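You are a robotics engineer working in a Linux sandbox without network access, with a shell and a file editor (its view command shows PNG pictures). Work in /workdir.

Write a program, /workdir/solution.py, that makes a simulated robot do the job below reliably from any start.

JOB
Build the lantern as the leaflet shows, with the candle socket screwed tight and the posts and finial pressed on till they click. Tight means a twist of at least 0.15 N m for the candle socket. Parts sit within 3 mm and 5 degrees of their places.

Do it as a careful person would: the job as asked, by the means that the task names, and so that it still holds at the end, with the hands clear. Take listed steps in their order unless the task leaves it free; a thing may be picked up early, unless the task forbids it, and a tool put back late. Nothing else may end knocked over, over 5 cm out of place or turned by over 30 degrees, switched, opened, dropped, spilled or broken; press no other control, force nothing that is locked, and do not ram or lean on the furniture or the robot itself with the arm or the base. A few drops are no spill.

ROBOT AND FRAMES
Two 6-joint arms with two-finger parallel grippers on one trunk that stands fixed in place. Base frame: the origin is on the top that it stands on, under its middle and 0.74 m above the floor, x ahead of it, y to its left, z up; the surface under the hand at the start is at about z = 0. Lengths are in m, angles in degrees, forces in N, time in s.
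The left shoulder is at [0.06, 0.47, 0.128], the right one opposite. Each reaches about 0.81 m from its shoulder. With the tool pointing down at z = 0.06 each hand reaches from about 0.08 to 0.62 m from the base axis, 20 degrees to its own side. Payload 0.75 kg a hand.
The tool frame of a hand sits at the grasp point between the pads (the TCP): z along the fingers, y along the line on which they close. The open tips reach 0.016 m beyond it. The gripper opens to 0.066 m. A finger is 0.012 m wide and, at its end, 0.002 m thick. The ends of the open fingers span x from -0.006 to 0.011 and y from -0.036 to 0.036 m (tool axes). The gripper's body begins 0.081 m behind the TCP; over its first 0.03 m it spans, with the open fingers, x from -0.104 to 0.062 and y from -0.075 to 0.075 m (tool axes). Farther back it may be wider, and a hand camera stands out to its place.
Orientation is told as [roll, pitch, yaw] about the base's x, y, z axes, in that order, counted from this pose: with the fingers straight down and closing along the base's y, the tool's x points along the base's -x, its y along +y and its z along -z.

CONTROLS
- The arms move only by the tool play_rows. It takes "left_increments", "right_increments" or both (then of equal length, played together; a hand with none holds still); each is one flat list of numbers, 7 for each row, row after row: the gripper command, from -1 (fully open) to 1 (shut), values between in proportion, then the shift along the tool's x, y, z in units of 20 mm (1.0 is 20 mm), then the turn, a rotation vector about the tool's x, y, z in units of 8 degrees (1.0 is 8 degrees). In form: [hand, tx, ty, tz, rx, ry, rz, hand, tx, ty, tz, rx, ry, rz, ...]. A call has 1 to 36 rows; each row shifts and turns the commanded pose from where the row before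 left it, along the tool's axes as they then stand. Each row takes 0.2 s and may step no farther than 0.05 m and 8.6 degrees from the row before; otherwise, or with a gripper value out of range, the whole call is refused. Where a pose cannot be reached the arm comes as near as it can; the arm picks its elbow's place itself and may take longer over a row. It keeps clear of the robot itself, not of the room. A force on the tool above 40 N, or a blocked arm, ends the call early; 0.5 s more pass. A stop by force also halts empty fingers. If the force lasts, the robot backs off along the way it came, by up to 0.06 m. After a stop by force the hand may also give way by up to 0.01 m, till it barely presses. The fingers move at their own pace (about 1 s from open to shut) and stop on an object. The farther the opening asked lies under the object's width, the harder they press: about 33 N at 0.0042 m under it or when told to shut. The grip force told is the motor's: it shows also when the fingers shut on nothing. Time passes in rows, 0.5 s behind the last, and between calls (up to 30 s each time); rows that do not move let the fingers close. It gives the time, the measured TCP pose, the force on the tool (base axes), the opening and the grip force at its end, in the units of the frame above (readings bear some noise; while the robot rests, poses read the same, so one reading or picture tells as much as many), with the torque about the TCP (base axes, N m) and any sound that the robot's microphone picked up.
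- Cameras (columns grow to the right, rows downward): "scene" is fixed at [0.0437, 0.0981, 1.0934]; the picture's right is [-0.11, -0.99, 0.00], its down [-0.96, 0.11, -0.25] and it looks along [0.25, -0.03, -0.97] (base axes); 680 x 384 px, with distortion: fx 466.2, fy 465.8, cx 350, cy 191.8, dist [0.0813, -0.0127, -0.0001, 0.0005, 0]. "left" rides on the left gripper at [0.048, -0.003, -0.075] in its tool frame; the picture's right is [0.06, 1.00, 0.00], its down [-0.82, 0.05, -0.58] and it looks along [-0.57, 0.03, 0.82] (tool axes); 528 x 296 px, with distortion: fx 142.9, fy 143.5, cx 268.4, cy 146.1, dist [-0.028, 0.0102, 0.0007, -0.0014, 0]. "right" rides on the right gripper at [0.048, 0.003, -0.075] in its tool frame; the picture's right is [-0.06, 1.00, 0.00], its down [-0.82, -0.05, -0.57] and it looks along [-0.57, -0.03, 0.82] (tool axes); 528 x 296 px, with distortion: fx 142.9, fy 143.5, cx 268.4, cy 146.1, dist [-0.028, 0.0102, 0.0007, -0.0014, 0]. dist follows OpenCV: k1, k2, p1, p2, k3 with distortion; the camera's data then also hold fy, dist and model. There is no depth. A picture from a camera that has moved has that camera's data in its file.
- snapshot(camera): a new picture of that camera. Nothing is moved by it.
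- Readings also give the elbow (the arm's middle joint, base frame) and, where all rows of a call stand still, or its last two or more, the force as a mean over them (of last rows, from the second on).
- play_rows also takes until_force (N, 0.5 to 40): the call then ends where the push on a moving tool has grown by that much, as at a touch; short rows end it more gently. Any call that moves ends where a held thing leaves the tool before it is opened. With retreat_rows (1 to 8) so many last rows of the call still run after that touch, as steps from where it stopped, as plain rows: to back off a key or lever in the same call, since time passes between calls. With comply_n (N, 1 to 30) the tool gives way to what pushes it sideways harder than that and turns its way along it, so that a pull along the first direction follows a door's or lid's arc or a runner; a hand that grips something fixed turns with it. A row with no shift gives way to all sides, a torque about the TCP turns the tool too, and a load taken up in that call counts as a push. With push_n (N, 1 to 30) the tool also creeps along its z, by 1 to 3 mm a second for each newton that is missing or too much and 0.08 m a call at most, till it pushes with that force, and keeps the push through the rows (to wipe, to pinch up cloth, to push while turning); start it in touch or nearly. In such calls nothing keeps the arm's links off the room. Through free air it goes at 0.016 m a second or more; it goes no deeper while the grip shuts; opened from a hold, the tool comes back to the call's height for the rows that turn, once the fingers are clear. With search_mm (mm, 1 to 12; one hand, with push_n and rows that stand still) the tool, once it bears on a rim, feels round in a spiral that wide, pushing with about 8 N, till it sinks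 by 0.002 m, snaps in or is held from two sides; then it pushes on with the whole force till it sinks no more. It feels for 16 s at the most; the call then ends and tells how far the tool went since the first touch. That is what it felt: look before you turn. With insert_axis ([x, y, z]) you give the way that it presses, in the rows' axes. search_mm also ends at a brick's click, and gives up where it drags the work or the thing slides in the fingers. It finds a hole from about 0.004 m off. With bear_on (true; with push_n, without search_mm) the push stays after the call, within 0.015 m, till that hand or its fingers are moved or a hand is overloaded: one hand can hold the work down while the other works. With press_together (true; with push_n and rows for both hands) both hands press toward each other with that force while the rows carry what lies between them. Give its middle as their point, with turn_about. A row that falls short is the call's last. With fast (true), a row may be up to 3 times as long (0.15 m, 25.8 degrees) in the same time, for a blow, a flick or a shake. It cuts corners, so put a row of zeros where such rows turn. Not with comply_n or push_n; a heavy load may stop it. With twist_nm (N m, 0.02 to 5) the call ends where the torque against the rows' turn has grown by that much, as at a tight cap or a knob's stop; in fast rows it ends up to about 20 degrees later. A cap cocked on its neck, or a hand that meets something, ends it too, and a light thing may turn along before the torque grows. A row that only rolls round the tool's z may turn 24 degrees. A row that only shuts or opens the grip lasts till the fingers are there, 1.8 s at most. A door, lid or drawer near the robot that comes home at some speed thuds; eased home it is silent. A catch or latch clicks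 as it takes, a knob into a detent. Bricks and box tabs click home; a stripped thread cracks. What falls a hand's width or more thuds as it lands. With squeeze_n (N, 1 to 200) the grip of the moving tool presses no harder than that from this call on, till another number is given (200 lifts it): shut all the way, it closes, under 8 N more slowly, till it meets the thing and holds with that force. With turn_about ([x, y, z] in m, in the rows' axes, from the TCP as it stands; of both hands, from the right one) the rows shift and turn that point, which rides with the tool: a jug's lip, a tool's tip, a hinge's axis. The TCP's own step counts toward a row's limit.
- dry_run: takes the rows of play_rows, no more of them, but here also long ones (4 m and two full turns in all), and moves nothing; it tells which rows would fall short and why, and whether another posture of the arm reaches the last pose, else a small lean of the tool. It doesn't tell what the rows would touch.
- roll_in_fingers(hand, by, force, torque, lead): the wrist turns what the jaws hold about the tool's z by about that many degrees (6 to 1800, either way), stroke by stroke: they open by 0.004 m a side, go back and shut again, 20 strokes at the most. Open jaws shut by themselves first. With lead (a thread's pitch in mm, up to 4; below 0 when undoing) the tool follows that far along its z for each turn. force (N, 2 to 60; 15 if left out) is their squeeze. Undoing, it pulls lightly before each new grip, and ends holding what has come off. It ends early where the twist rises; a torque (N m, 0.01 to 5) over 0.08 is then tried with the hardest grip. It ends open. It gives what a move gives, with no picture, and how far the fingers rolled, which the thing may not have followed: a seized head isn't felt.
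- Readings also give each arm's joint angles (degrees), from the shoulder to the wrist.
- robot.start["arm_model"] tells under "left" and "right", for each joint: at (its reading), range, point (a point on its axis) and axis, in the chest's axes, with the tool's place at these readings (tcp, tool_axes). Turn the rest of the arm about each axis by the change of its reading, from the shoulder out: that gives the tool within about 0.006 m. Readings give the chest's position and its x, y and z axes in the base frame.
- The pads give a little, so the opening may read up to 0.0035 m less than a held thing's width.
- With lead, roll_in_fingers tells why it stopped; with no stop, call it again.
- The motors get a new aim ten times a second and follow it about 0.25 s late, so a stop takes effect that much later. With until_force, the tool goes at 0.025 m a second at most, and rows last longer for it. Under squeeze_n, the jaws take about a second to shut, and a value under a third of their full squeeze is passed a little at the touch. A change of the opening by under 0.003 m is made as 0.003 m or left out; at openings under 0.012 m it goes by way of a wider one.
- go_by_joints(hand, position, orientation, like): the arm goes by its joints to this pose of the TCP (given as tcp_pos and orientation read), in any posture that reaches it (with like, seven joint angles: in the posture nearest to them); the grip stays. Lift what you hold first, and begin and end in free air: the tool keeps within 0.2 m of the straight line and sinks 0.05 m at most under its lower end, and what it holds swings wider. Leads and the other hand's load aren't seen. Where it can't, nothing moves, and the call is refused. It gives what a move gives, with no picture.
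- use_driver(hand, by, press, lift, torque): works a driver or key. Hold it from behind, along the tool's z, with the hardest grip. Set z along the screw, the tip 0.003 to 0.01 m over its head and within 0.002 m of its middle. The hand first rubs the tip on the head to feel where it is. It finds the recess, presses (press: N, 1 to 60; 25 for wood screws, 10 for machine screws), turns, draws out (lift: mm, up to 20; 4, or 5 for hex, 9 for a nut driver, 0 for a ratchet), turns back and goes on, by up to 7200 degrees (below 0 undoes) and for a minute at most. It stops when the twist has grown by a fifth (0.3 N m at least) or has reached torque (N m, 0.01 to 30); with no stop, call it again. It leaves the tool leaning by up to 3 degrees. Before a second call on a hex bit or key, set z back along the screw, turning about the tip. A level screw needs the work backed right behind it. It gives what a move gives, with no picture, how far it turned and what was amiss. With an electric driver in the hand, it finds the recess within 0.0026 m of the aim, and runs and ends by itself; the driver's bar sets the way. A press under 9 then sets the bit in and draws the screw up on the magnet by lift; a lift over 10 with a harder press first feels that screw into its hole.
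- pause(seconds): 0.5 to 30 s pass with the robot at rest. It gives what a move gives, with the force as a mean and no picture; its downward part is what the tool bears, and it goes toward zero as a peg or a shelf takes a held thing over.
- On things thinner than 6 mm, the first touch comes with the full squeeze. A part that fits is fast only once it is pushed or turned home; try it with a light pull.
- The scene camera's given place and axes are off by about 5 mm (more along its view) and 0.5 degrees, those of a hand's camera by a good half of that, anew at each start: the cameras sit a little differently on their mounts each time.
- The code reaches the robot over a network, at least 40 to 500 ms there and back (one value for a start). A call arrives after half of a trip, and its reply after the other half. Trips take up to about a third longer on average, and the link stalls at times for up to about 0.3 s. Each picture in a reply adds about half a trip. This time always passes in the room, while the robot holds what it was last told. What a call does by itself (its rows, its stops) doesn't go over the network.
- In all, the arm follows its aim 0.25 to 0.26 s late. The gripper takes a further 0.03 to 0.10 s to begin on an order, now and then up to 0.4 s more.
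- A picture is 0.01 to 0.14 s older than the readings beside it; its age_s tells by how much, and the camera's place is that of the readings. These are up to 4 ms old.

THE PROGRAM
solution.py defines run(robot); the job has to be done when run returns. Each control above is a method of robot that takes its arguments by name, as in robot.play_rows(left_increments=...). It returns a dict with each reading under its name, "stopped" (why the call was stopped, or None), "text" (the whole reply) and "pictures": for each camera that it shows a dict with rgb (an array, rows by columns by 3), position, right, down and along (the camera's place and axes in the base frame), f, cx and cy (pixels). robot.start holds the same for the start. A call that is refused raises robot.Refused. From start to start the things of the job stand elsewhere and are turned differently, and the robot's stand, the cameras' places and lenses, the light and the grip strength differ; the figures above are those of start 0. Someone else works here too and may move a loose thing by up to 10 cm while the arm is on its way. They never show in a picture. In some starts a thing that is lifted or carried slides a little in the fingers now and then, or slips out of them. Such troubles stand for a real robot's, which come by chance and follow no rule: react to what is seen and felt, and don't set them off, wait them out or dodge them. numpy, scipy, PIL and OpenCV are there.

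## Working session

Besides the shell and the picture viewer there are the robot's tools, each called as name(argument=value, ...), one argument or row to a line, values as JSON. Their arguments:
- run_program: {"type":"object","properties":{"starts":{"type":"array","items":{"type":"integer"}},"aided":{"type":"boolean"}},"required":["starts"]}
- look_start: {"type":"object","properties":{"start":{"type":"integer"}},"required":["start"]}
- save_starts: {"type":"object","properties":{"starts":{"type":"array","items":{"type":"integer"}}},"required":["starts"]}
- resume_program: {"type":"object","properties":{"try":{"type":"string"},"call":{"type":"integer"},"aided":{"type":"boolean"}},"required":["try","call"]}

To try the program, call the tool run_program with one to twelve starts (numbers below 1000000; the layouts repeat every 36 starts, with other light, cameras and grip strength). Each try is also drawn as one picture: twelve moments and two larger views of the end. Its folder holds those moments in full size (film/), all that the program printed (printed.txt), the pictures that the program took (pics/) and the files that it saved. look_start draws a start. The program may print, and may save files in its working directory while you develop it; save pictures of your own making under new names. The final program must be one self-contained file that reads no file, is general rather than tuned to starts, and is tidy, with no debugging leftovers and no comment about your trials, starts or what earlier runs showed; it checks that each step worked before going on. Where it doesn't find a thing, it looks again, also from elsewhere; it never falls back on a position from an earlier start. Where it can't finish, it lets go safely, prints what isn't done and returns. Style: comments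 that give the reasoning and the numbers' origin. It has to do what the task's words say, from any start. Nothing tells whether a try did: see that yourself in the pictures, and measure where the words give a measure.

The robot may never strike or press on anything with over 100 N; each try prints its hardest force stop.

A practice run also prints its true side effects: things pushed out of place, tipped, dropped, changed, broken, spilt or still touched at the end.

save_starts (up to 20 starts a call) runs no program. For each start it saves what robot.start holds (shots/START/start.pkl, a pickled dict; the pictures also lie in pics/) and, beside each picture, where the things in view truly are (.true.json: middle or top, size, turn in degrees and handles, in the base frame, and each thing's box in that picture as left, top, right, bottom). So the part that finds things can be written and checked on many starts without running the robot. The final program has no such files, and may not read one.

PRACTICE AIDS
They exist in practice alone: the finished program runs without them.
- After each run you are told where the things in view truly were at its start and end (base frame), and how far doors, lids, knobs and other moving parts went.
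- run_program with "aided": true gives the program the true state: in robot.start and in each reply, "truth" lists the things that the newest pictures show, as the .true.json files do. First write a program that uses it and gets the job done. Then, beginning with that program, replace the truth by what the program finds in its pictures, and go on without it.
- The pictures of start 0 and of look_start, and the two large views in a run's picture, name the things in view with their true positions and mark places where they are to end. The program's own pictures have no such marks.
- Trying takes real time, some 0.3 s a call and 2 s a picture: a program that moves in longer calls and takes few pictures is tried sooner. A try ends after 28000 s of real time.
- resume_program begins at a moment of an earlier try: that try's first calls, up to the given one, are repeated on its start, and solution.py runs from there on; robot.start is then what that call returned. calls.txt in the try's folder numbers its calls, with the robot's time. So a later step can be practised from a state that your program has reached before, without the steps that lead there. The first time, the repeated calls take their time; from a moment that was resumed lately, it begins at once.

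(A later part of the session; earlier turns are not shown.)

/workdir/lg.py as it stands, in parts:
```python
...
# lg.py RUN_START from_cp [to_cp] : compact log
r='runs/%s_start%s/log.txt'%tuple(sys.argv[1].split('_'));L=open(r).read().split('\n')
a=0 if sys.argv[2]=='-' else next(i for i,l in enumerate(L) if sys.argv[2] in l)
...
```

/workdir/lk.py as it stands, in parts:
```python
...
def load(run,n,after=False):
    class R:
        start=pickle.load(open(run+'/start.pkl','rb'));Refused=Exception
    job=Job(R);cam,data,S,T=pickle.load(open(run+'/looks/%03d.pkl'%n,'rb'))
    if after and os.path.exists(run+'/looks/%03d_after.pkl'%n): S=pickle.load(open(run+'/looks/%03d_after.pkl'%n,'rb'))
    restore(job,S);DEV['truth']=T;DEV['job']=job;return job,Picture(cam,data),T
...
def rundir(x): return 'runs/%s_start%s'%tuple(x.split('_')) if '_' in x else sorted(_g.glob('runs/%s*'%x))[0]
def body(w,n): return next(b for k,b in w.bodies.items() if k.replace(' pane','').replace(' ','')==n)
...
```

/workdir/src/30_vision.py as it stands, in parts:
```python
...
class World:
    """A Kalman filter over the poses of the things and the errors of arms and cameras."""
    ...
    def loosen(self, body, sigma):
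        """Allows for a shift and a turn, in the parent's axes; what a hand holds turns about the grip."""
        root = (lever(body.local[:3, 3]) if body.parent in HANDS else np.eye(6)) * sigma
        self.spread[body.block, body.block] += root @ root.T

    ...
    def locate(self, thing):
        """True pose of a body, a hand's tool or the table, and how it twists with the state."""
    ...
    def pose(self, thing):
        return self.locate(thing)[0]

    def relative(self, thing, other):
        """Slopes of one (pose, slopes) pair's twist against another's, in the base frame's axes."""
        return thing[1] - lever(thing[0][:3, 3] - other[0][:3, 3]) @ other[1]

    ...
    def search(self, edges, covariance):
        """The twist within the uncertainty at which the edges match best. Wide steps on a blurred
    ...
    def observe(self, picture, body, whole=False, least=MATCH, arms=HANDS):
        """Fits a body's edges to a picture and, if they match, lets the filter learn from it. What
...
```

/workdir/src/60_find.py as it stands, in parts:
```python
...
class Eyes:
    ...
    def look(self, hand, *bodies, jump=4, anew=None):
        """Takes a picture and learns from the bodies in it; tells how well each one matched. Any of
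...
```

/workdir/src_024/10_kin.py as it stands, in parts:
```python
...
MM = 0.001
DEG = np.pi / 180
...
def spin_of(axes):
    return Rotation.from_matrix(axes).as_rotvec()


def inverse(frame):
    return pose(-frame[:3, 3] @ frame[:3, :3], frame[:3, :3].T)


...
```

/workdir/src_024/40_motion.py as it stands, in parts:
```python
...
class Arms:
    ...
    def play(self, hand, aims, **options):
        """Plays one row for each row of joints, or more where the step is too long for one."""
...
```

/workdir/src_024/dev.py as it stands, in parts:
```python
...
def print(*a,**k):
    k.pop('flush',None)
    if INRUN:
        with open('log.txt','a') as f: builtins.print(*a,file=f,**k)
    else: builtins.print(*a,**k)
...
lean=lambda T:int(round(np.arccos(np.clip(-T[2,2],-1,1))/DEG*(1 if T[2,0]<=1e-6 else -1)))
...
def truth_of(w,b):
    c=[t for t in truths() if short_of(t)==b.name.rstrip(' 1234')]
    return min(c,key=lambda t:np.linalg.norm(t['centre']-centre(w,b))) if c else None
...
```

View /workdir/v/a.png

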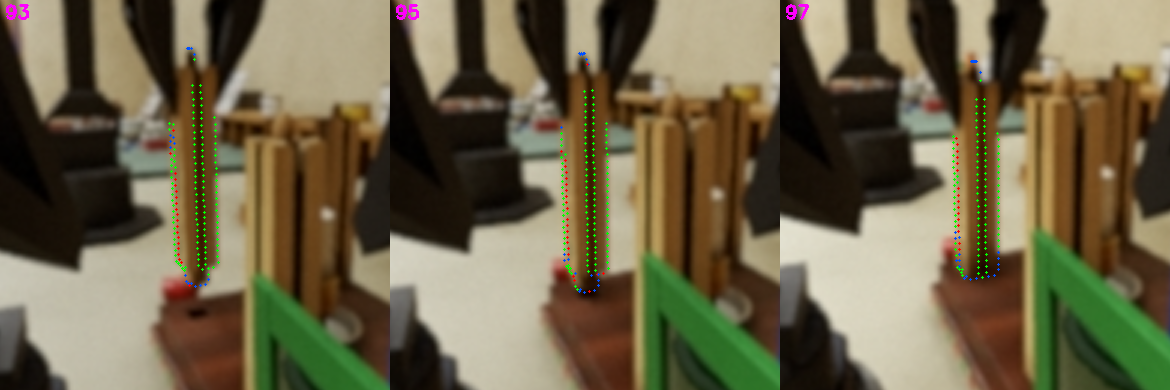

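```bash
cd /workdir; cat > seg.py <<'E'
import sys,re
# seg.py RUN_START pattern [nth] [lines] : compact log from the nth match
r='runs/%s_start%s/log.txt'%tuple(sys.argv[1].split('_'));L=open(r).read().split('\n')
hits=[i for i,l in enumerate(L) if re.search(sys.argv[2],l)];nth=int(sys.argv[3]) if len(sys.argv)>3 else 0;n=int(sys.argv[4]) if len(sys.argv)>4 else 40;back=int(sys.argv[5]) if len(sys.argv)>5 else 0
out=[]
for l in L[max(hits[nth]-back,0):hits[nth]+n]:
    l=re.sub(r' +',' ',l).strip()
    if re.match(r'#\d+ t\d+ . r[356] F',l) and 'row' not in l and not re.search(r'F\[.*\d\d',l): continue
    l=re.sub(r"row (\d+) \(\w+ hand\): force on tool changed by as much as was asked",r'STOP\1',l).replace("{'until_force': 10}",'UF')
    l=re.sub(r'(base|holder|rack):([\d.]+)\((0\.\d) 0\.\dd\)E\[[^\]]*\]',r'\1:\2',l);l=re.sub(r' t\d+','',l)
    if l.startswith('err') and out: out[-1]+=' '+l if ' err ' not in out[-1] and out[-1][0]=='#' else ''
    else: out.append(l)
print('\n'.join(l[:170] for l in out))
E
python3 seg.py 024_60 'short (1\d|2\d)\.' 0 45 32; echo; python3 seg.py 024_52 'short (1\d|2\d)\.' 0 22 32; cat f1.txt f2.txt
```

```text
#247 l r9 UF F[ 2 -2 10] w22.0 err [0.4 -0.6 3.5]mm [-0.2 0.0 -0.1]d
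#248 l r4 F[ 3 -3 15] w22.0 err [0.5 -2.4 6.8]mm [-0.9 -0.1 -0.1]d
#249 l r6 F[ 0 4 -1] w22.0
short 3.3
look85 r base:0.49 post3:0.66(5.6 1.7d)E[1.4 -4.8 -1.0]
look86 l base:0.54 post3:0.91(1.1 0.5d)E[1.0 -4.1 -0.8]
the base is not where it was
TROUBLE the base is not where it was
#252 l r5 F[ 1 0 -6] w22.0 err [-0.3 0.3 -0.4]mm [-0.1 -0.0 -0.0]d
FIND base
#254 l r14 F[-1 -2 -5] w22.0
#255 r r31 F[ 2 14 2] w66.1
look88 r base:0.68 rack:0.61 holder:0.95(1.4 0.5d) finial:0.77(0.5 0.0d)E[-1.1 2.3 -0.0]
SET post 3 on base lean -2
#258 r r20 F[5 0 4] w66.1
#259 l r18 F[0 1 3] w22.0 err [0.2 -1.3 -1.1]mm [-0.2 -0.0 0.1]d
#260 r r36 F[1 1 3] w66.1
#261 r r4 F[1 1 4] w66.1
look90 r base:0.56 post3:0.84(2.2 0.4d)E[0.2 -3.7 0.1]
look91 l base:0.58 post3:0.88(1.2 0.7d)E[0.2 -2.8 -0.1]
#264 l r5 F[ 1 -1 4] w22.0
look92 r base:0.49 post3:0.59(0.4 0.2d)E[0.5 -2.8 0.4]
look93 l base:0.57 post3:0.94(0.6 0.3d)E[0.4 -2.4 -0.0]
#267 l r9 UF F[0 1 1] w22.0 STOP5 err [-0.4 0.6 15.9]mm [0.2 0.0 -0.1]d
#268 l r6 F[ 2 -4 20] w22.0 err [0.1 -3.7 11.4]mm [-1.6 -0.3 0.1]d
#269 l r6 F[ 2 -2 1] w22.0
short 15.3
#270 l r4 F[ 2 0 -5] w22.0 err [-0.5 0.9 -1.7]mm [0.3 0.2 0.1]d
#271 l r5 F[ 0 -2 2] w22.0 err [-1.1 0.7 -2.3]mm [0.3 0.0 0.1]d
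look94 r base:0.42 post3:0.74(1.2 0.6d)E[1.1 -7.6 -1.2]
look95 l base:0.58 post3:0.83(2.9 1.6d)E[1.2 -5.6 -1.5]
#274 l r5 F[2 0 1] w22.0
look96 r base:0.46 post3:0.53(0.0 0.0d)E[1.4 -6.0 -0.7]
look97 l base:0.58 post3:0.92(1.8 0.9d)E[1.3 -5.1 -0.9]
#277 l r5 F[ 1 -1 2] w22.0
#278 l r9 UF F[ 0 2 -1] w22.0 STOP6 err [-0.5 1.2 15.3]mm [0.1 0.0 -0.0]d
#279 l r6 F[ 1 -5 18] w22.0 err [-0.0 -5.9 10.3]mm [-2.1 -0.3 0.0]d
#280 l r6 F[ 1 -3 2] w22.0
short 13.7
#281 l r4 F[ 0 0 -4] w22.0 err [-0.3 0.2 -1.7]mm [0.3 0.2 0.1]d
#282 l r5 F[ 0 -1 3] w22.0 err [1.9 -0.8 -1.9]mm [0.1 0.0 0.0]d
look98 r base:0.55(1.9 3.3d)E[-5.9 -0.8 -0.1] post3:0.82(3.0 1.9d)E[2.9 -10.0 -2.5]
look99 l base:0.41 post3:0.74(4.9 2.8d)E[2.4 -8.2 -3.0]
#285 l r6 F[0 0 3] w22.0
look100 r base:0.50 post3:0.54(0.0 0.0d)E[3.0 -8.3 -1.3]
look101 l base:0.50 post3:0.76(2.8 1.4d)E[2.5 -7.0 -1.9]
#288 l r5 F[0 0 2] w22.0
#289 l r5 F[ 1 -1 3] w22.0
#290 l r8 UF F[-2 3 -2] w22.0 STOP6 err [0.0 -2.2 14.0]mm [-0.6 -0.0 -0.1]d
#291 l r6 F[ 0 -5 16] w22.0 err [1.3 -9.9 10.3]mm [-3.4 -0.5 -0.1]d
#292 l r6 F[ 1 -4 2] w22.0
short 12.3
#293 l r4 F[-1 0 -4] w22.0 err [0.3 -1.2 -2.2]mm [-1.2 -0.3 0.1]d
#294 l r8 F[ 0 -2 4] w22.0 err [0.5 -2.5 -1.6]mm [-1.1 -0.3 -0.0]d
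look102 r base:0.45 post3:0.62(8.3 4.0d)E[3.0 -11.0 -2.3]
look103 l base:0.56(0.4 2.9d)E[-5.3 -0.5 -0.1] post3:0.63(5.0 2.7d)E[2.3 -9.3 -2.7]
#297 l r6 F[-1 1 1] w22.0
look104 r base:0.47 post3:0.54(0.0 0.0d)E[2.6 -9.2 -1.9]
look105 l base:0.70 post3:0.66(3.7 2.1d)E[2.5 -7.5 -2.1]
#300 l r5 F[-1 1 0] w22.0
#301 l r5 F[ 0 -1 3] w22.0

look25 l socket:0.73(3.6 1.0d)E[1.4 1.5 0.3]
TAKE socket left lean -36 cost 1.9
#63 l r3 F[ 0 -1 -5] w42.1
#64 l r17 F[ 2 -2 3] w42.1 err [0.2 -2.2 -3.0]mm [0.0 0.2 0.0]d
search socket left k26 0 m0.00 err -1 1s
look26 l socket:0.77(0.2 0.5d)E[1.0 1.4 0.3]
#66 l r5 F[-2 3 2] w42.1
#67 l r5 F[-5 6 2] w42.1
#68 l r5 F[ 0 -1 4] w42.1
#69 l r8 UF F[1 0 3] w42.1 err [-0.3 0.2 2.3]mm [-0.1 -0.3 0.1]d
short 2.3
look27 l socket:0.75(0.2 1.1d)E[1.4 1.3 0.4]
#71 l r3 {'squeeze_n': 200} F[-3 4 2] w26.2
#72 l r4 F[ 1 -1 -6] w26.2 err [-0.4 -1.5 0.4]mm [0.0 0.2 0.2]d
SET socket on base lean 54
#74 l r30 F[-2 2 2] w26.2 err [3.3 1.6 -0.2]mm [0.5 -0.4 -0.1]d
#75 r r16 F[-4 -8 -2] w66.0
look29 r base:0.82(1.9 0.2d)E[8.3 -2.9 0.0] socket:0.88(0.2 0.4d)E[1.4 1.2 1.0]
look30 l base:0.92 socket:0.91(2.6 3.3d)E[-2.0 0.4 -0.3]
#78 l r5 F[-2 2 1] w26.2
look31 r base:0.82 socket:0.90(2.9 2.5d)E[1.2 1.5 -2.0]
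look32 l base:0.91 socket:0.81(1.8 1.6d)E[-0.2 0.2 -0.2]
#81 l r5 F[-1 1 2] w26.2
#82 l r8 UF F[-2 2 -1] w26.2 STOP7 err [-0.3 -0.4 12.8]mm [-0.5 0.4 0.0]d
#83 l r6 F[ 1 6 18] w26.2 err [-0.6 -0.6 11.7]mm [-1.1 0.9 0.2]d
#84 l r6 F[1 2 2] w26.2
short 12.5
#85 l r4 F[ 1 -2 -6] w26.2 err [-0.7 0.6 -3.7]mm [-0.1 -0.1 -0.1]d
#86 l r5 F[-1 0 2] w26.2 err [-0.3 -0.1 -3.3]mm [-0.2 0.0 0.1]d
look33 r base:0.84 socket:1.00(0.6 1.1d)E[1.0 0.4 0.5]
look34 l base:0.93 socket:0.85(0.7 1.4d)E[0.1 0.4 0.7]
#89 l r5 F[-1 2 1] w26.2
look35 r base:0.82 socket:0.83(0.1 0.1d)E[1.3 0.1 0.7]
look36 l base:0.91 socket:0.84(1.1 0.3d)E[-0.4 -0.2 0.7]
#92 l r5 F[0 1 2] w26.2
#93 l r5 F[0 2 1] w26.2
#94 l r5 F[-2 2 3] w26.2
#95 l r5 F[0 0 2] w26.2
#96 l r8 UF F[-1 3 5] w26.2 err [-0.2 -0.6 2.3]mm [-0.5 0.0 -0.4]d
short 2.3
look37 r base:0.80 socket:0.97(0.9 0.1d)E[0.4 0.2 -0.6]
look38 l base:0.94 socket:0.87(1.0 0.2d)E[-0.3 0.3 0.2]
astray 0.8 [-0.2 0.2 0.7]mm [-0.3 -0.1 -0.4]d
#99 l r3 F[-2 1 0] w42.2
#100 l r6 F[ 0 -1 -5] w42.2
```

```bash
cd /workdir; export OMP_NUM_THREADS=1 OPENBLAS_NUM_THREADS=1; python3 seg.py 024_60 'SET post 3' 0 16 0 | grep look; python3 lk.py 024_60 83,85,86,90,94,95 base,post3 150; cat f1.txt f2.txt
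```

```text
look81 r base:0.49 post3:0.67(2.0 0.8d)E[0.4 -1.0 -0.3]
look82 l base:0.56 post3:0.93(0.3 0.2d)E[0.1 -0.2 0.8]
look83 r base:0.49 post3:0.67(0.5 0.2d)E[0.7 -0.1 -0.3]
look84 l base:0.56 post3:0.91(0.2 0.1d)E[0.6 0.4 0.5]
```

View /workdir/v/a.png

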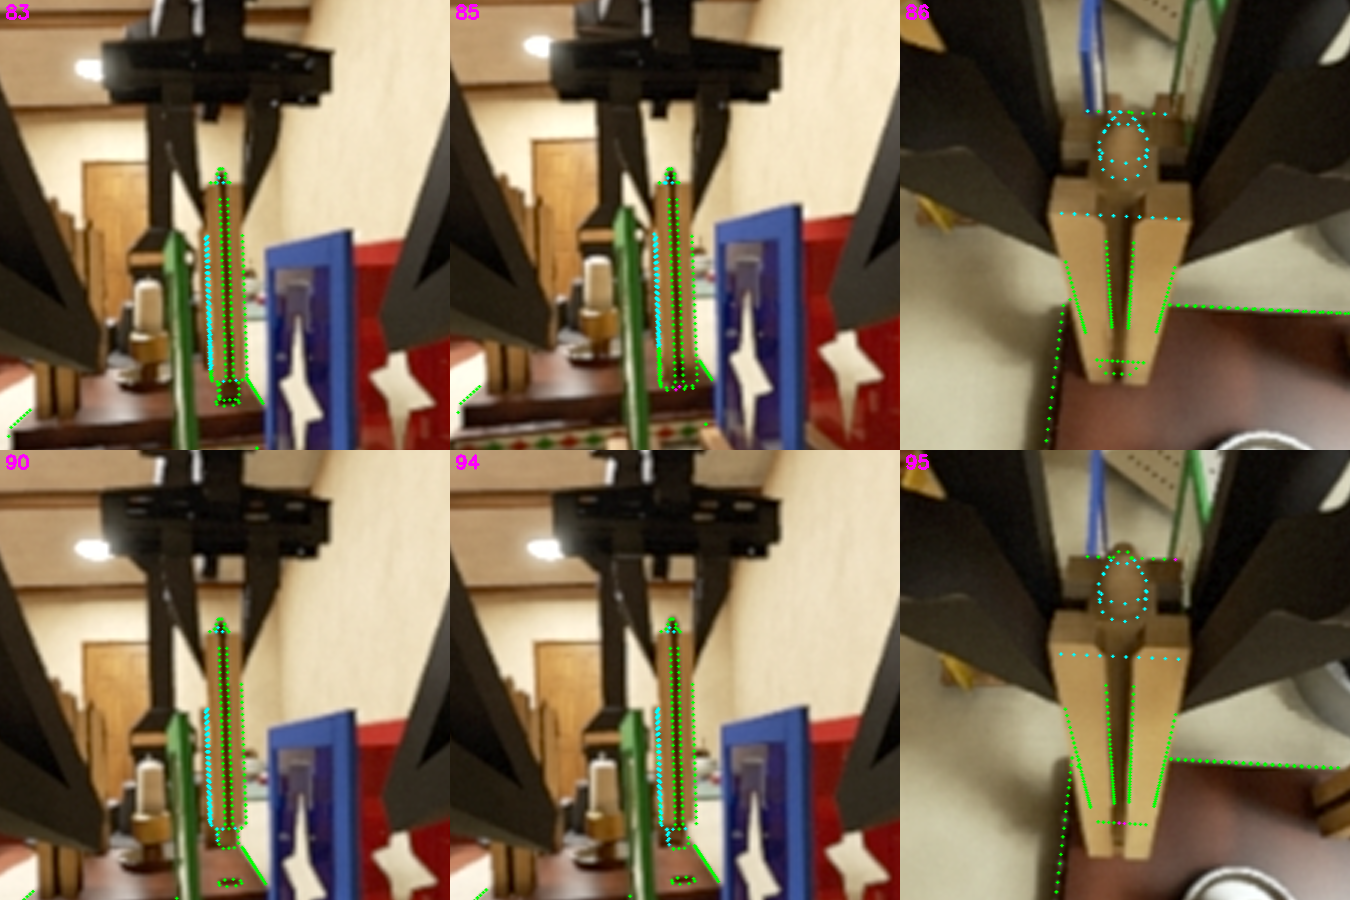

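```bash
cd /workdir; export OMP_NUM_THREADS=1 OPENBLAS_NUM_THREADS=1; cat f1.txt f2.txt; cat > own.py <<'E'
from lk import *
import re
kind=sys.argv[1]
def noslack(self,body,camera,rough):
    self.state[self.slack],self.spread[self.slack],self.spread[:,self.slack]=0,0,0
World.slacken=noslack
rows=[]
for x in sys.argv[2:]:
    r=rundir(x);L=open(r+'/log.txt').read().split('\n');cur=None;seq=[]
    for l in L:
        m=re.match(r'SET (\w+) (\w+) on base',l)
        if m: cur=(m[1]+m[2] if m[1]=='post' else m[1]) if (m[1]=='post')==(kind=='post') and (m[2]=='pane' or m[1]=='post') else None;seq=[]
        m=re.match(r'\s+look(\d+) (\w)',l)
        if m and cur: seq.append(int(m[1]))
        m=re.match(r'\s+short ([\d.]+)',l)
        if m and cur:
            if float(m[1])<5 and len(seq)>=4:
                out='%s %-6s'%(x,cur);ref=None
                for n in (seq[1],seq[3]):
                    job,pic,T=load(r,n);w=job.world;b=body(w,cur)
                    if pic.camera!=b.parent: continue
                    if ref is None: j2,_,_=load(r,seq[3],True);ref=body(j2.world,cur).local
                    b.local=ref.copy();w.loosen(b,3*b.give);sh=w.observe(pic,b,least=.3)
                    d=(b.local-ref)[:3,3]/MM;sw=spin_of(b.local[:3,:3]@ref[:3,:3].T)[1]/DEG
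                    sd=np.sqrt(np.diag(w.spread[b.block,b.block]))
                    out+=' | %d sh%.2f foot x%5.1f z%5.1f sw%5.1f (sd %.1f %.1f %.1f)'%(n,sh or 0,d[0],d[2],sw,sd[0]/MM,sd[2]/MM,sd[4]/DEG)
                print(out,'lean',lean(w.pose(b.parent)),flush=True)
            cur=None
E
python3 own.py post 024_53 024_55 024_56 024_60 024_11 023_6 023_8 2>&1 | cut -c1-170
```

```text
024_53 post4  | 56 sh0.89 foot x -1.1 z -0.5 sw -0.7 (sd 0.3 0.4 0.3) | 58 sh0.91 foot x -1.3 z -0.4 sw -0.7 (sd 0.2 0.4 0.3) lean 29
024_53 post3  | 66 sh0.86 foot x -0.5 z  0.8 sw -0.3 (sd 0.3 0.5 0.2) | 68 sh0.83 foot x -0.5 z  0.4 sw -0.3 (sd 0.3 0.5 0.2) lean 10
024_53 post2  | 76 sh0.84 foot x -0.1 z  0.2 sw  0.0 (sd 0.3 0.5 0.2) | 78 sh0.79 foot x -0.1 z  0.2 sw  0.0 (sd 0.3 0.5 0.2) lean 0
024_53 post1  | 86 sh0.92 foot x -0.7 z  0.8 sw  0.1 (sd 0.3 0.5 0.2) | 88 sh0.88 foot x -0.7 z  0.8 sw  0.1 (sd 0.3 0.5 0.2) lean 0
024_55 post4  | 50 sh0.81 foot x  0.6 z  0.1 sw -0.2 (sd 0.3 0.4 0.2) | 52 sh0.87 foot x  0.6 z  0.2 sw -0.2 (sd 0.3 0.4 0.2) lean 30
024_55 post3  | 60 sh0.85 foot x  0.8 z  0.8 sw  0.3 (sd 0.3 0.4 0.2) | 62 sh0.79 foot x  0.8 z  1.0 sw  0.3 (sd 0.3 0.5 0.3) lean 20
024_55 post2  | 70 sh0.92 foot x  0.9 z  0.2 sw  0.2 (sd 0.3 0.4 0.2) | 72 sh0.94 foot x  0.9 z  0.4 sw  0.3 (sd 0.3 0.4 0.2) lean 9
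024_55 post1  | 80 sh0.93 foot x  0.3 z  0.7 sw  0.1 (sd 0.3 0.4 0.1) | 82 sh0.93 foot x  0.2 z  0.8 sw  0.0 (sd 0.3 0.4 0.1) lean -1
024_56 post3  | 52 sh0.91 foot x -0.8 z -0.2 sw -0.1 (sd 0.3 0.5 0.2) | 54 sh0.90 foot x -0.7 z -0.1 sw -0.1 (sd 0.3 0.5 0.2) lean 0
024_56 post4  | 62 sh0.91 foot x  0.2 z  1.7 sw -0.4 (sd 0.3 0.6 0.2) | 64 sh0.89 foot x  0.1 z  1.8 sw -0.4 (sd 0.3 0.6 0.2) lean 0
024_56 post2  | 72 sh0.87 foot x  0.2 z  0.7 sw  0.3 (sd 0.3 0.5 0.2) | 74 sh0.85 foot x  0.2 z  1.0 sw  0.3 (sd 0.3 0.5 0.2) lean -1
024_56 post1  | 82 sh0.90 foot x  0.2 z -0.7 sw -0.1 (sd 0.3 0.5 0.2) | 84 sh0.94 foot x  0.1 z -0.4 sw -0.0 (sd 0.3 0.5 0.2) lean 0
024_60 post1  | 54 sh0.95 foot x -1.5 z  0.6 sw -0.9 (sd 0.3 0.5 0.2) | 56 sh0.89 foot x -1.5 z  0.7 sw -0.8 (sd 0.3 0.5 0.1) lean 1
024_60 post4  | 64 sh0.84 foot x -1.2 z  0.0 sw -0.3 (sd 0.3 0.5 0.2) | 66 sh0.85 foot x -1.1 z  0.1 sw -0.3 (sd 0.3 0.5 0.2) lean 0
024_60 post2  | 72 sh0.91 foot x  0.2 z -0.3 sw -0.2 (sd 0.3 0.5 0.2) | 74 sh0.90 foot x  0.2 z  0.0 sw -0.1 (sd 0.3 0.5 0.2) lean 1
024_60 post3  | 82 sh0.91 foot x  1.1 z -0.3 sw  0.4 (sd 0.3 0.5 0.2) | 84 sh0.95 foot x  0.9 z -0.1 sw  0.3 (sd 0.3 0.5 0.2) lean -1
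024_11 post4  | 52 sh0.93 foot x  0.4 z -0.9 sw -0.0 (sd 0.3 0.4 0.2) | 54 sh0.88 foot x  0.4 z -1.0 sw  0.0 (sd 0.3 0.4 0.2) lean 10
024_11 post3  | 74 sh0.90 foot x -0.5 z  0.0 sw -0.3 (sd 0.3 0.4 0.2) | 76 sh0.91 foot x -0.6 z  0.1 sw -0.4 (sd 0.3 0.4 0.2) lean 10
024_11 post2  | 84 sh0.90 foot x -2.8 z -0.8 sw -0.8 (sd 0.3 0.4 0.1) | 86 sh0.89 foot x -2.8 z -0.9 sw -0.8 (sd 0.3 0.4 0.1) lean 0
024_11 post1  | 94 sh0.98 foot x -0.3 z  0.2 sw  0.0 (sd 0.3 0.4 0.2) | 96 sh0.92 foot x -0.2 z -0.0 sw  0.0 (sd 0.3 0.4 0.2) lean 1
024_11 post1  | 149 sh0.98 foot x  0.2 z  1.8 sw -0.1 (sd 0.3 0.4 0.1) | 151 sh0.95 foot x  0.2 z  1.7 sw -0.1 (sd 0.3 0.4 0.1) lean 0
023_6 post3  | 50 sh0.77 foot x -0.1 z -0.8 sw  0.0 (sd 0.2 0.4 0.2) | 52 sh0.78 foot x -0.1 z -1.0 sw  0.0 (sd 0.2 0.4 0.2) lean 20
023_6 post2  | 60 sh0.82 foot x  0.4 z  0.5 sw  0.0 (sd 0.3 0.5 0.2) | 62 sh0.85 foot x  0.4 z  0.7 sw  0.1 (sd 0.3 0.5 0.2) lean -1
023_6 post4  | 70 sh0.92 foot x  0.0 z  0.1 sw  0.0 (sd 0.3 0.4 0.1) | 72 sh0.86 foot x -0.0 z  0.1 sw -0.0 (sd 0.3 0.4 0.1) lean 0
023_6 post1  | 82 sh0.89 foot x -0.9 z  0.1 sw -0.4 (sd 0.3 0.4 0.2) | 84 sh0.82 foot x -1.0 z  0.1 sw -0.5 (sd 0.3 0.4 0.2) lean 1
023_8 post4  | 54 sh0.84 foot x  0.4 z -1.1 sw -0.0 (sd 0.3 0.5 0.2) | 56 sh0.84 foot x  0.3 z -1.0 sw -0.1 (sd 0.3 0.5 0.2) lean 10
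023_8 post3  | 64 sh0.93 foot x -0.4 z  1.1 sw -0.1 (sd 0.3 0.5 0.2) | 66 sh0.94 foot x -0.4 z  1.3 sw -0.2 (sd 0.3 0.5 0.2) lean -1
023_8 post2  | 74 sh0.89 foot x -0.4 z  0.6 sw -0.3 (sd 0.3 0.5 0.2) | 76 sh0.87 foot x -0.4 z  0.8 sw -0.3 (sd 0.3 0.5 0.2) lean 0
```

```bash
cd /workdir; export OMP_NUM_THREADS=1 OPENBLAS_NUM_THREADS=1; cat f1.txt f2.txt; python3 own.py pane 024_53 024_55 024_56 024_7 024_11 023_6 023_8 2>&1 | cut -c1-170 | sed -E 's/\(sd [^)]*\)//'
```

```text
024_53 green  | 96 sh0.62 foot x -2.5 z  3.4 sw -0.6  | 98 sh0.59 foot x -0.5 z  1.4 sw  0.1 (sd 3.9 1.6 1.9) lean 40
024_53 blue   | 107 sh0.96 foot x -0.9 z  0.9 sw -0.4  | 109 sh0.92 foot x  3.4 z -2.6 sw  1.2 (sd 3.3 2.4 1.6) lean 40
024_53 red    | 118 sh0.53 foot x  4.8 z -3.5 sw  2.0  | 120 sh0.76 foot x  4.4 z -3.2 sw  2.2 (sd 3.2 3.7 1.9) lean 40
024_53 yellow | 129 sh0.46 foot x  0.4 z -0.2 sw  0.4  | 131 sh0.58 foot x -1.6 z  1.3 sw -0.4 (sd 2.7 4.1 1.9) lean 49
024_55 green  | 90 sh0.89 foot x -1.8 z  2.8 sw -1.2  | 92 sh0.91 foot x -1.5 z  2.2 sw -1.1 (sd 3.8 1.3 1.9) lean 30
024_55 blue   | 101 sh0.99 foot x -1.6 z  2.3 sw -1.2  | 103 sh0.98 foot x -1.6 z  2.2 sw -1.3 (sd 4.2 1.9 2.1) lean 40
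024_55 red    | 118 sh0.92 foot x -1.9 z  2.7 sw -1.3  | 120 sh0.95 foot x -0.7 z  2.1 sw -0.6 (sd 3.8 1.5 2.0) lean 40
024_55 yellow | 129 sh0.69 foot x -0.6 z  0.7 sw -0.5  | 131 sh0.78 foot x  3.1 z -2.9 sw  1.1 (sd 3.9 3.9 2.4) lean 50
024_56 green  | 92 sh0.88 foot x  0.1 z -1.4 sw  0.1  | 94 sh0.81 foot x  1.6 z -1.4 sw  0.7 (sd 0.5 1.9 0.4) lean 10
024_56 blue   | 109 sh0.91 foot x -0.4 z -3.5 sw -0.1  | 111 sh0.98 foot x  0.4 z -4.1 sw  0.3 (sd 0.6 1.8 0.4) lean 11
024_56 red    | 121 sh0.80 foot x  0.1 z -1.2 sw -0.3  | 123 sh0.87 foot x -5.0 z  3.6 sw -3.1 (sd 1.0 1.6 0.6) lean 19
024_56 yellow | 138 sh0.92 foot x  0.0 z -2.1 sw -0.3  | 140 sh0.83 foot x -0.1 z -1.7 sw -0.4 (sd 3.2 1.7 1.6) lean 20
024_7 green  | 114 sh0.75 foot x  6.8 z -1.2 sw  2.3  | 116 sh0.69 foot x -1.5 z -0.7 sw -0.8 (sd 2.9 2.1 1.4) lean 30
024_7 blue   | 125 sh0.94 foot x  3.8 z  1.3 sw  1.0  | 127 sh0.74 foot x -4.4 z  1.3 sw -2.4 (sd 3.0 2.2 1.5) lean 30
024_7 red    | 136 sh0.74 foot x  1.8 z  1.5 sw  0.4  | 138 sh0.43 foot x  4.7 z -0.9 sw  1.2 (sd 3.3 2.5 1.6) lean 30
024_7 yellow | 157 sh0.89 foot x  4.6 z -1.9 sw  2.0  | 159 sh0.80 foot x  1.0 z -0.2 sw  0.0 (sd 4.2 3.7 2.3) lean 31
024_11 green  | 159 sh0.76 foot x -1.1 z  1.3 sw -0.5  | 161 sh0.72 foot x -0.4 z  2.2 sw -0.0 (sd 1.9 2.0 0.9) lean 20
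024_11 blue   | 170 sh0.85 foot x -2.1 z  0.4 sw -1.1  | 172 sh0.82 foot x -3.6 z  0.2 sw -1.9 (sd 1.8 1.9 0.9) lean 20
024_11 red    | 182 sh0.87 foot x  0.1 z -0.3 sw  0.1  | 184 sh0.77 foot x  5.0 z -1.7 sw  2.0 (sd 2.7 2.1 1.3) lean 31
024_11 yellow | 193 sh0.56 foot x  4.3 z  3.5 sw  0.7  | 195 sh0.31 foot x  1.1 z  4.7 sw -1.4 (sd 3.3 2.8 1.7) lean 40
023_6 green  | 92 sh0.71 foot x -0.3 z -0.7 sw -1.0  | 94 sh0.68 foot x -0.3 z -0.3 sw -1.5 (sd 0.7 1.8 0.4) lean 10
023_6 blue   | 103 sh0.83 foot x 11.6 z-10.4 sw  4.0  | 105 sh0.79 foot x 11.6 z-10.6 sw  4.1 (sd 4.1 1.8 2.0) lean 30
023_6 red    | 114 sh0.77 foot x-10.3 z  5.6 sw -4.5  | 116 sh0.81 foot x-10.1 z  3.5 sw -4.1 (sd 1.2 1.6 0.7) lean 20
023_6 yellow | 125 sh0.66 foot x  6.0 z -6.5 sw  2.3  | 127 sh0.68 foot x  7.5 z -5.9 sw  2.4 (sd 4.3 1.8 2.1) lean 30
023_8 green  | 98 sh0.78 foot x -2.2 z -1.1 sw  0.3  | 100 sh0.84 foot x -6.4 z  5.1 sw -2.9 (sd 4.2 2.0 2.1) lean 40
023_8 blue   | 109 sh0.93 foot x -2.1 z  2.4 sw -0.8  | 111 sh0.94 foot x -1.3 z  1.5 sw -0.4 (sd 4.3 4.6 2.7) lean 50
023_8 red    | 120 sh0.94 foot x -4.4 z  3.3 sw -1.2  | 122 sh0.84 foot x  5.7 z -4.4 sw  2.5 (sd 4.1 3.2 2.0) lean 41
023_8 yellow | 131 sh0.69 foot x -0.6 z  0.7 sw -0.7  | 133 sh0.60 foot x  1.3 z -6.7 sw  1.0 (sd 3.9 3.4 2.3) lean 50
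```

```bash
cd /workdir; python3 seg.py 024_52 'SET yellow' 0 50 0;  python3 seg.py 024_7 'SET yellow' 0 30 0
```

```text
SET yellow pane on base lean 50
#422 l r29 F[5 3 4] w66.0
#423 r r31 F[-1 20 7] w2.4
#425 r r3 F[ 0 20 8] w2.4 err [-1.1 0.7 -0.2]mm [-0.0 -0.0 -0.0]d
#426 l r27 F[ 4 -3 2] w66.0
look142 l base:0.76 yellow:0.92(1.8 0.8d)E[-11.5 1.2 0.9]
look143 r base:0.71(7.5 1.7d)E[0.6 -4.4 -0.1] yellow:0.74(0.9 0.8d)E[-5.2 2.5 1.4]
#429 r r5 F[ 0 16 9] w2.4
#430 r r5 F[ 0 15 9] w2.4
#431 r r5 F[-1 13 10] w2.4
look144 l base:0.72(7.2 1.5d)E[7.5 -2.5 -0.1] yellow:1.00(17.1 3.6d)E[0.5 1.8 0.1]
look145 r base:0.70(1.2 0.1d)E[6.3 -2.4 -0.1] yellow:0.81(4.1 1.2d)E[-0.3 1.1 0.3]
#434 r r5 F[ 0 14 10] w2.5
#435 r r29 UF F[ 0 -11 -4] w2.4 STOP9 err [-15.8 -1.1 112.8]mm [1.1 0.4 1.3]d
#436 r r5 F[ -4 -12 4] w2.5 err [-17.3 3.0 5.1]mm [0.7 -0.6 2.2]d
#437 r r23 UF F[ 1 -10 -4] w2.5 STOP1 err [-18.8 2.3 104.6]mm [0.7 -0.6 2.1]d
#439 r r6 F[ 1 -15 -6] w2.4
short 102.2
#440 r r7 F[ 1 -10 -5] w2.4 err [-1.3 4.9 -2.4]mm [-0.7 -0.1 0.1]d
#442 r r5 F[ 0 20 9] w2.4
#443 r r3 F[ 1 20 10] w2.4 err [-1.0 0.8 -0.1]mm [-0.3 0.1 0.1]d
TRUE MOVE base [ 9. -7. 0.] 6.0
look146 l base:0.72(11.3 5.8d)E[6.4 -2.1 -0.1] yellow:0.15(0.0 0.0d)E[-28.3 -1.6 -12.2]
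look147 r base:0.83(1.1 0.0d)E[5.4 -1.7 -0.1] yellow:0.66(1.1 0.5d)E[-25.6 -2.6 -10.4]
look148 l base:0.73 yellow:0.15(0.0 0.0d)E[-25.8 -2.6 -10.4]
look149 r base:0.78 yellow:0.73(1.0 0.5d)E[-24.9 -2.9 -10.3]
#448 r r7 F[ 1 17 6] w2.4
look150 l base:0.70 yellow:0.09(0.0 0.0d)E[-23.9 -5.4 -10.8]
look151 r base:0.78 yellow:0.65(1.0 0.3d)E[-23.4 -5.6 -9.8]
#453 r r5 F[ 0 17 6] w2.4
#454 r r5 F[ 1 17 6] w2.4
#456 r r5 F[ 0 15 5] w2.4
#457 r r29 UF F[ 0 -10 -6] w2.4 STOP10 err [-2.5 -2.1 119.0]mm [2.2 -0.6 0.6]d
#458 r r4 F[-3 -3 9] w2.5
SET yellow pane on base lean 30
#474 l r36 F[ 5 -7 5] w2.4
#475 l r2 F[ 6 -8 5] w2.4 err [1.0 1.2 -0.2]mm [-0.3 0.1 0.2]d
#477 r r10 F[-1 2 5] w66.1
look156 r base:0.58 yellow:0.81(1.9 0.3d)E[0.9 -0.0 -0.1]
look157 l base:0.70 yellow:0.68(1.0 0.4d)E[1.0 0.1 -0.3]
look158 r base:0.54 yellow:0.82(0.1 0.1d)E[1.0 0.5 -0.6]
look159 l base:0.69 yellow:0.81(0.3 0.1d)E[1.4 -0.1 -0.3]
#486 l r29 UF F[1 2 8] w2.4 err [-0.6 -0.4 1.5]mm [0.1 0.2 0.2]d
short 1.5
look160 r base:0.51 yellow:0.71(1.6 0.4d)E[1.3 0.4 -2.4]
look161 l base:0.58 yellow:0.57(0.3 0.1d)E[1.5 -0.1 -2.3]
astray 2.5 [0.4 -0.3 -2.2]mm [0.4 -0.2 0.2]d
#489 l r3 F[ 2 -2 3] w18.5
#490 l r6 F[ 0 1 -4] w18.5 err [-0.7 -0.9 2.2]mm [-0.0 0.0 0.1]d
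look162 r base:0.47 yellow:0.56(1.3 0.0d)E[1.4 0.6 -1.3]
astray 1.3 [0.1 -0.0 -1.3]mm [-0.1 0.2 -180.0]d
astray 1.3 [0.1 -0.0 -1.3]mm [0.0 0.0 0.0]d
== 9 the red and yellow panes cpu 128
TAKE frame right lean 45 cost 2.8
#493 r r3 F[-1 -1 0] w45.8
```

```bash
cd /workdir; export OMP_NUM_THREADS=1 OPENBLAS_NUM_THREADS=1; cat f1.txt f2.txt; ps aux | grep tf4 | head -3 | cut -c1-150; python3 - <<'E'
import re
t=open('runs/024_start52/texts.txt').read()
for n in(425,429,431,434,435,436,437,439,440):
    s=t[t.index('#%d '%n):][:2500]
    print(n,*[re.search(k+r':? *(\[[^\]]*\])',s)[1] for k in('right_tcp_pos','right_orientation','right_joint angles')])
E
python3 seg.py 024_52 'TAKE yellow' 0 1 0; python3 lk.py 024_52 142,143,144,145,146,147 base,yellow 260
```

```text
agent     9618  0.0  0.0   4320  2632 ?        S    01:27   0:00 grep tf4
425 [0.2087, 0.0232, 0.321] [-3.3, -48.8, 6.3] [90.2, 30.6, 0.0, 40.6, -50.1, 101.0, 71.6]
429 [0.2096, 0.0224, 0.3083] [-2.1, -48.7, 6.1] [90.0, 28.1, 0.0, 47.3, -49.1, 97.2, 75.0]
431 [0.2072, 0.0224, 0.3071] [-2.1, -48.3, 6.4] [90.2, 27.8, 0.0, 47.9, -48.7, 97.0, 75.1]
434 [0.2007, 0.0241, 0.3039] [-1.7, -45.4, 5.5] [90.2, 29.1, 0.0, 44.9, -46.0, 99.1, 74.7]
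435 [0.1873, 0.0231, 0.2804] [-0.1, -45.5, 5.6] [91.7, 25.7, 0.0, 55.2, -45.5, 93.8, 80.7]
436 [0.1861, 0.0272, 0.2736] [-0.8, -46.5, 6.9] [92.1, 26.1, 0.0, 56.2, -46.4, 92.6, 81.1]
437 [0.1847, 0.0265, 0.2724] [-0.8, -46.5, 6.8] [92.3, 26.0, 0.0, 56.6, -46.4, 92.6, 81.5]
439 [0.1816, 0.0323, 0.2721] [-1.5, -46.1, 7.7] [92.5, 27.7, 0.0, 53.8, -46.1, 93.7, 80.2]
440 [0.1794, 0.0377, 0.3289] [-2.3, -45.7, 8.6] [92.7, 36.6, 0.0, 26.6, -48.2, 106.5, 66.2]
TAKE yellow pane right lean 50 cost 4.0
```

View /workdir/v/a.png

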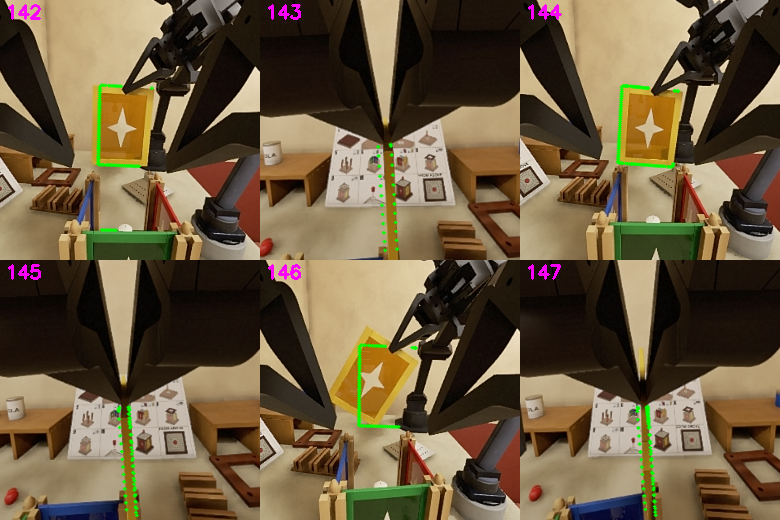

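```bash
cd /workdir; cat f1.txt f2.txt; sed -n '129,197p' src/10_kin.py; which py-spy
```

```text
# ---------------------------------------------------------------------------------- the arms

# The tool's axes at orientation [0, 0, 0]: fingers down, hand camera on the robot's side.
FINGERS_DOWN = np.diag([-1.0, 1.0, -1.0])
# Link lengths and joint ranges as robot.start["arm_model"] gives them; its third joint is fixed
# and left out. The two arms count their first, fourth and last joint in opposite senses.
SHOULDER = {"left": np.array([0.06, 0.47, 0.128]), "right": np.array([0.06, -0.47, 0.128])}
SENSE = {"left": -1.0, "right": 1.0}
UPPER_ARM = np.array([0.0596, 0.0, 0.300])
FOREARM, WRIST_TO_TCP = 0.300, 0.1997
# The ranges are narrowed by a few degrees, the size of the readings' error. A straight elbow
# (11 degrees) and a straight wrist (0) are kept away from, as rows cannot steer through them.
JOINT_LOW = np.array([-150, -95, 26, -165, 14, -170]) * DEG
JOINT_HIGH = np.array([150, 66, 168, 165, 121, 170]) * DEG


def links(hand, joints):
    """Poses of the upper arm, the forearm and the tool, for one row of joints or many."""
    q = np.moveaxis(np.asarray(joints), -1, 0)
    sense = SENSE[hand]
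    upper = turn(2, sense * q[0]) @ turn(1, q[1])
    fore = upper @ turn(1, q[2])
    tool = fore @ turn(2, sense * q[3]) @ turn(1, q[4]) @ turn(2, sense * q[5])
    elbow = SHOULDER[hand] + upper @ UPPER_ARM
    tcp = elbow + FOREARM * fore[..., 2] + WRIST_TO_TCP * tool[..., 2]
    frames = np.zeros((3,) + q.shape[1:] + (4, 4))
    frames[..., 3, 3] = 1
    for frame, axes, at in zip(frames, (upper, fore, tool), (SHOULDER[hand], elbow, tcp)):
        frame[..., :3, :3], frame[..., :3, 3] = axes, at
    return frames


def forward(hand, joints):
    return links(hand, joints)[2]


def jacobian(hand, joints):
    frames = forward(hand, joints + np.vstack([np.zeros(6), 1e-6 * np.eye(6)]))
    return np.hstack([frames[1:, :3, 3] - frames[0, :3, 3],
                      spin_of(frames[1:, :3, :3] @ frames[0, :3, :3].T)]).T / 1e-6


def solve(hand, tool):
    """Joints for one tool pose or many, elbow up and wrist bent down; ranges are not checked."""
    x, y, z = np.moveaxis(tool[..., :3, 3] - WRIST_TO_TCP * tool[..., :3, 2] - SHOULDER[hand], -1, 0)
    upper, kink = np.linalg.norm(UPPER_ARM), np.arctan2(UPPER_ARM[0], UPPER_ARM[2])
    bend = np.arccos(np.clip((x * x + y * y + z * z - upper**2 - FOREARM**2) / (2 * upper * FOREARM), -1, 1))
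    lean = np.arctan2(np.hypot(x, y), z) - np.arctan2(FOREARM * np.sin(bend), upper + FOREARM * np.cos(bend))
    rest = turn(1, -lean - bend) @ turn(2, -np.arctan2(y, x)) @ tool[..., :3, :3]
    sense = SENSE[hand]
    return np.stack([sense * np.arctan2(y, x), lean - kink, bend + kink,
                     sense * np.arctan2(rest[..., 1, 2], rest[..., 0, 2]), np.arccos(np.clip(rest[..., 2, 2], -1, 1)),
                     sense * np.arctan2(rest[..., 2, 1], -rest[..., 2, 0])], axis=-1)


def joint_room(joints):
    """How far the joint nearest to the end of its range is from it; below 0 is out of reach. So is a
    wrist within 6 cm of the first joint's axis, where rows cannot steer that joint."""
    lean, bend = joints[..., 1], joints[..., 2]
    out = UPPER_ARM[0] * np.cos(lean) + UPPER_ARM[2] * np.sin(lean) + FOREARM * np.sin(lean + bend)
    return np.minimum(np.minimum(joints - JOINT_LOW, JOINT_HIGH - joints).min(axis=-1), (out - 0.06) / FOREARM)


def tool_axes(towards, lean):
    """Fingers leaning from straight down towards a heading. They close square to that heading,
    and the hand camera is on the side that they lean away from (for a lean below 0, on top)."""
    return turn(2, towards) @ turn(1, -lean) @ FINGERS_DOWN

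which: no py-spy in (/usr/local/sbin:/usr/local/bin:/usr/sbin:/usr/bin:/sbin:/bin)
```

```bash
cd /workdir; export OMP_NUM_THREADS=1 OPENBLAS_NUM_THREADS=1; cat f1.txt f2.txt; python3 seg.py 024_52 'TAKE yellow' 0 22 0 | cut -c1-150; grep "look[0-9]* r" runs/024_start52/log.txt | sed -E 's/ (rack|holder|post|frame|roof|dish|finial|candle|socket|green|blue|red|yellow)[0-9]?:[^ ]* [^ ]*( [^ ]* [^ ]*\])?//g' | awk '{printf "%s %s; ",$1,$3}' | cut -c1-1500; cat > t4.py <<'E'
from lk import *
for n,a in((140,1),(142,0),(142,1),(143,1),(144,1),(145,1),(147,1)):
    job,pic,T=load(rundir('024_52'),n,a);w=job.world;b=body(w,'yellow')
    h=w.locate('right');s=w.relative(h,w.locate(job.base));sd=np.sqrt(np.diag(s@w.spread@s.T))
    t=truth_of(w,b)
    print(n,a,'off',w.state[w.offset['right']]/DEG,'foot',w.state[w.foot['right']][:3]/MM,'play',w.state[w.play['right']][:3]/MM,'sd',sd[:3]/MM,sd[3:]/DEG,'tilt est %.1f'%(np.arccos(w.pose(b)[2,2])/DEG),t and t['tilt'],inverse(b.local)[:3,3]/MM)
E
python3 t4.py
```

```text
TAKE yellow pane right lean 50 cost 4.0
#410 r r3 F[ 0 1 -5] w18.4
#411 r r15 F[2 0 4] w18.4 err [2.7 0.3 -4.2]mm [1.0 1.1 0.2]d
look139 r base:0.78 rack:0.88 yellow:0.85(0.8 0.5d)E[1.5 0.4 -0.4]
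#413 r r5 F[-4 -2 1] w18.4
#414 r r5 F[-2 -1 0] w18.4
#415 r r5 F[1 1 3] w18.4
#416 r r5 F[-1 -1 1] w18.4
#417 r r8 UF F[1 0 5] w18.4 err [0.7 0.6 0.7]mm [0.1 -0.1 0.1]d
short 0.7
look140 r yellow:0.74(0.7 0.8d)E[1.8 -0.5 -0.5]
#419 r r3 {'squeeze_n': 200} F[1 0 4] w2.5 err [-0.4 0.9 1.0]mm [0.3 0.2 0.2]d
SET yellow pane on base lean 50
#422 l r29 F[5 3 4] w66.0
#423 r r31 F[-1 20 7] w2.4
#425 r r3 F[ 0 20 8] w2.4 err [-1.1 0.7 -0.2]mm [-0.0 -0.0 -0.0]d
look6 base:0.88(2.7; look7 base:0.93(6.3; look8 base:0.91(7.0; look9 ; look29 base:0.82(1.9; look31 base:0.82(0.4; look33 base:0.84(0.3; look35 base:0.82(0.2; look37 base:0.80(0.7; look39 base:0.85(0.2; look46 base:0.80(0.3; look48 base:0.84(0.3; look50 base:0.83(0.3; look52 base:0.85(0.2; look57 base:0.87(0.8; look59 base:0.86(0.3; look61 base:0.82(0.6; look67 base:0.89(0.5; look69 base:0.88(0.2; look71 base:0.87(1.0; look73 base:0.89(0.2; look75 base:0.89(0.4; look81 base:0.81(1.1; look83 base:0.73(0.2; look85 base:0.76(0.7; look87 base:0.78(0.2; look89 base:0.76(0.2; look95 base:0.81(0.7; look97 base:0.78(0.0; look99 base:0.81(0.4; look101 base:0.80(0.1; look103 base:0.80(0.2; look109 base:0.71(0.8; look111 base:0.75(0.1; look113 base:0.77(0.7; look115 base:0.76(0.2; look120 base:0.82(1.4; look122 base:0.80(0.2; look124 base:0.84(0.1; look126 base:0.80(0.2; look128 base:0.67(0.7; look129 ; look132 base:0.64(0.9; look134 base:0.75(0.5; look136 base:0.67(1.2; look139 base:0.78(0.4; look140 ; look143 base:0.71(7.5; look145 base:0.70(1.2; look147 base:0.83(1.1; look149 base:0.78(0.2; look151 base:0.78(0.5; look153 base:0.84(0.8; look155 base:0.84(0.2; look157 base:0.76(0.3; look159 base:0.80(0.3; look161 base:0.78(0.0; look163 base:0.83(0.1; look165 base:0.78(0.2; look167 base:0.65(0.1; look169 base:0.70(0.4; look174 ; look176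 ; look178 ; look180 base:0.63(1.7; look182 base:0.78(0.9; look184 base:0.66(0.4; look185 ; look187 base:0.92(0.2; 
140 1 off [ 0.3  0.1 -0.2 -0.5 -2.5  1.2] foot [ 0.2  3.2 -4.9] play [0.5 0.6 0.3] sd [0.6 0.9 0.6] [0.2 0.2 0.2] tilt est 1.2 0 [ -1.9 -68.4  -9.3]
142 0 off [ 0.3  0.1 -0.2 -0.5 -2.5  1.2] foot [ 0.2  3.2 -4.9] play [0. 0. 0.] sd [0.9 0.9 0.8] [0.3 0.2 0.3] tilt est 0.0 1 [  0.4  -0.  124.5]
142 1 off [ 0.3  0.2 -0.3 -0.5 -2.4  1.1] foot [ 0.1  3.  -5.2] play [-0.4 -0.9 -0.4] sd [0.8 0.7 0.7] [0.3 0.2 0.3] tilt est 0.9 1 [ -1.7  -0.  126.1]
143 1 off [ 0.4  0.2 -0.3 -0.5 -2.4  1. ] foot [ 0.4  2.8 -5. ] play [-0.3 -0.9  0. ] sd [2.  1.  0.5] [0.2 0.2 1. ] tilt est 1.0 1 [ -2.3  -0.2 126.8]
144 1 off [ 0.4  0.2 -0.3 -0.5 -2.4  1. ] foot [ 0.4  2.8 -5. ] play [ 0.1 -0.7  0. ] sd [0.9 0.8 0.7] [0.2 0.2 0.3] tilt est 3.2 3 [  8.2   0.1 127.8]
145 1 off [ 0.4  0.1 -0.2 -0.6 -2.5  1.1] foot [ 0.6  2.9 -4.7] play [ 1.8 -0.8  1.2] sd [0.6 0.5 0.5] [0.2 0.2 0.2] tilt est 3.1 3 [  5.4  -1.  129.3]
147 1 off [ 0.4  0.  -0.1 -0.6 -2.5  1.1] foot [ 0.7  2.9 -4.4] play [ 1.6 -0.6  0.8] sd [0.7 0.6 0.5] [0.2 0.2 0.3] tilt est 0.9 30 [  5.6  -1.1 129.4]
```

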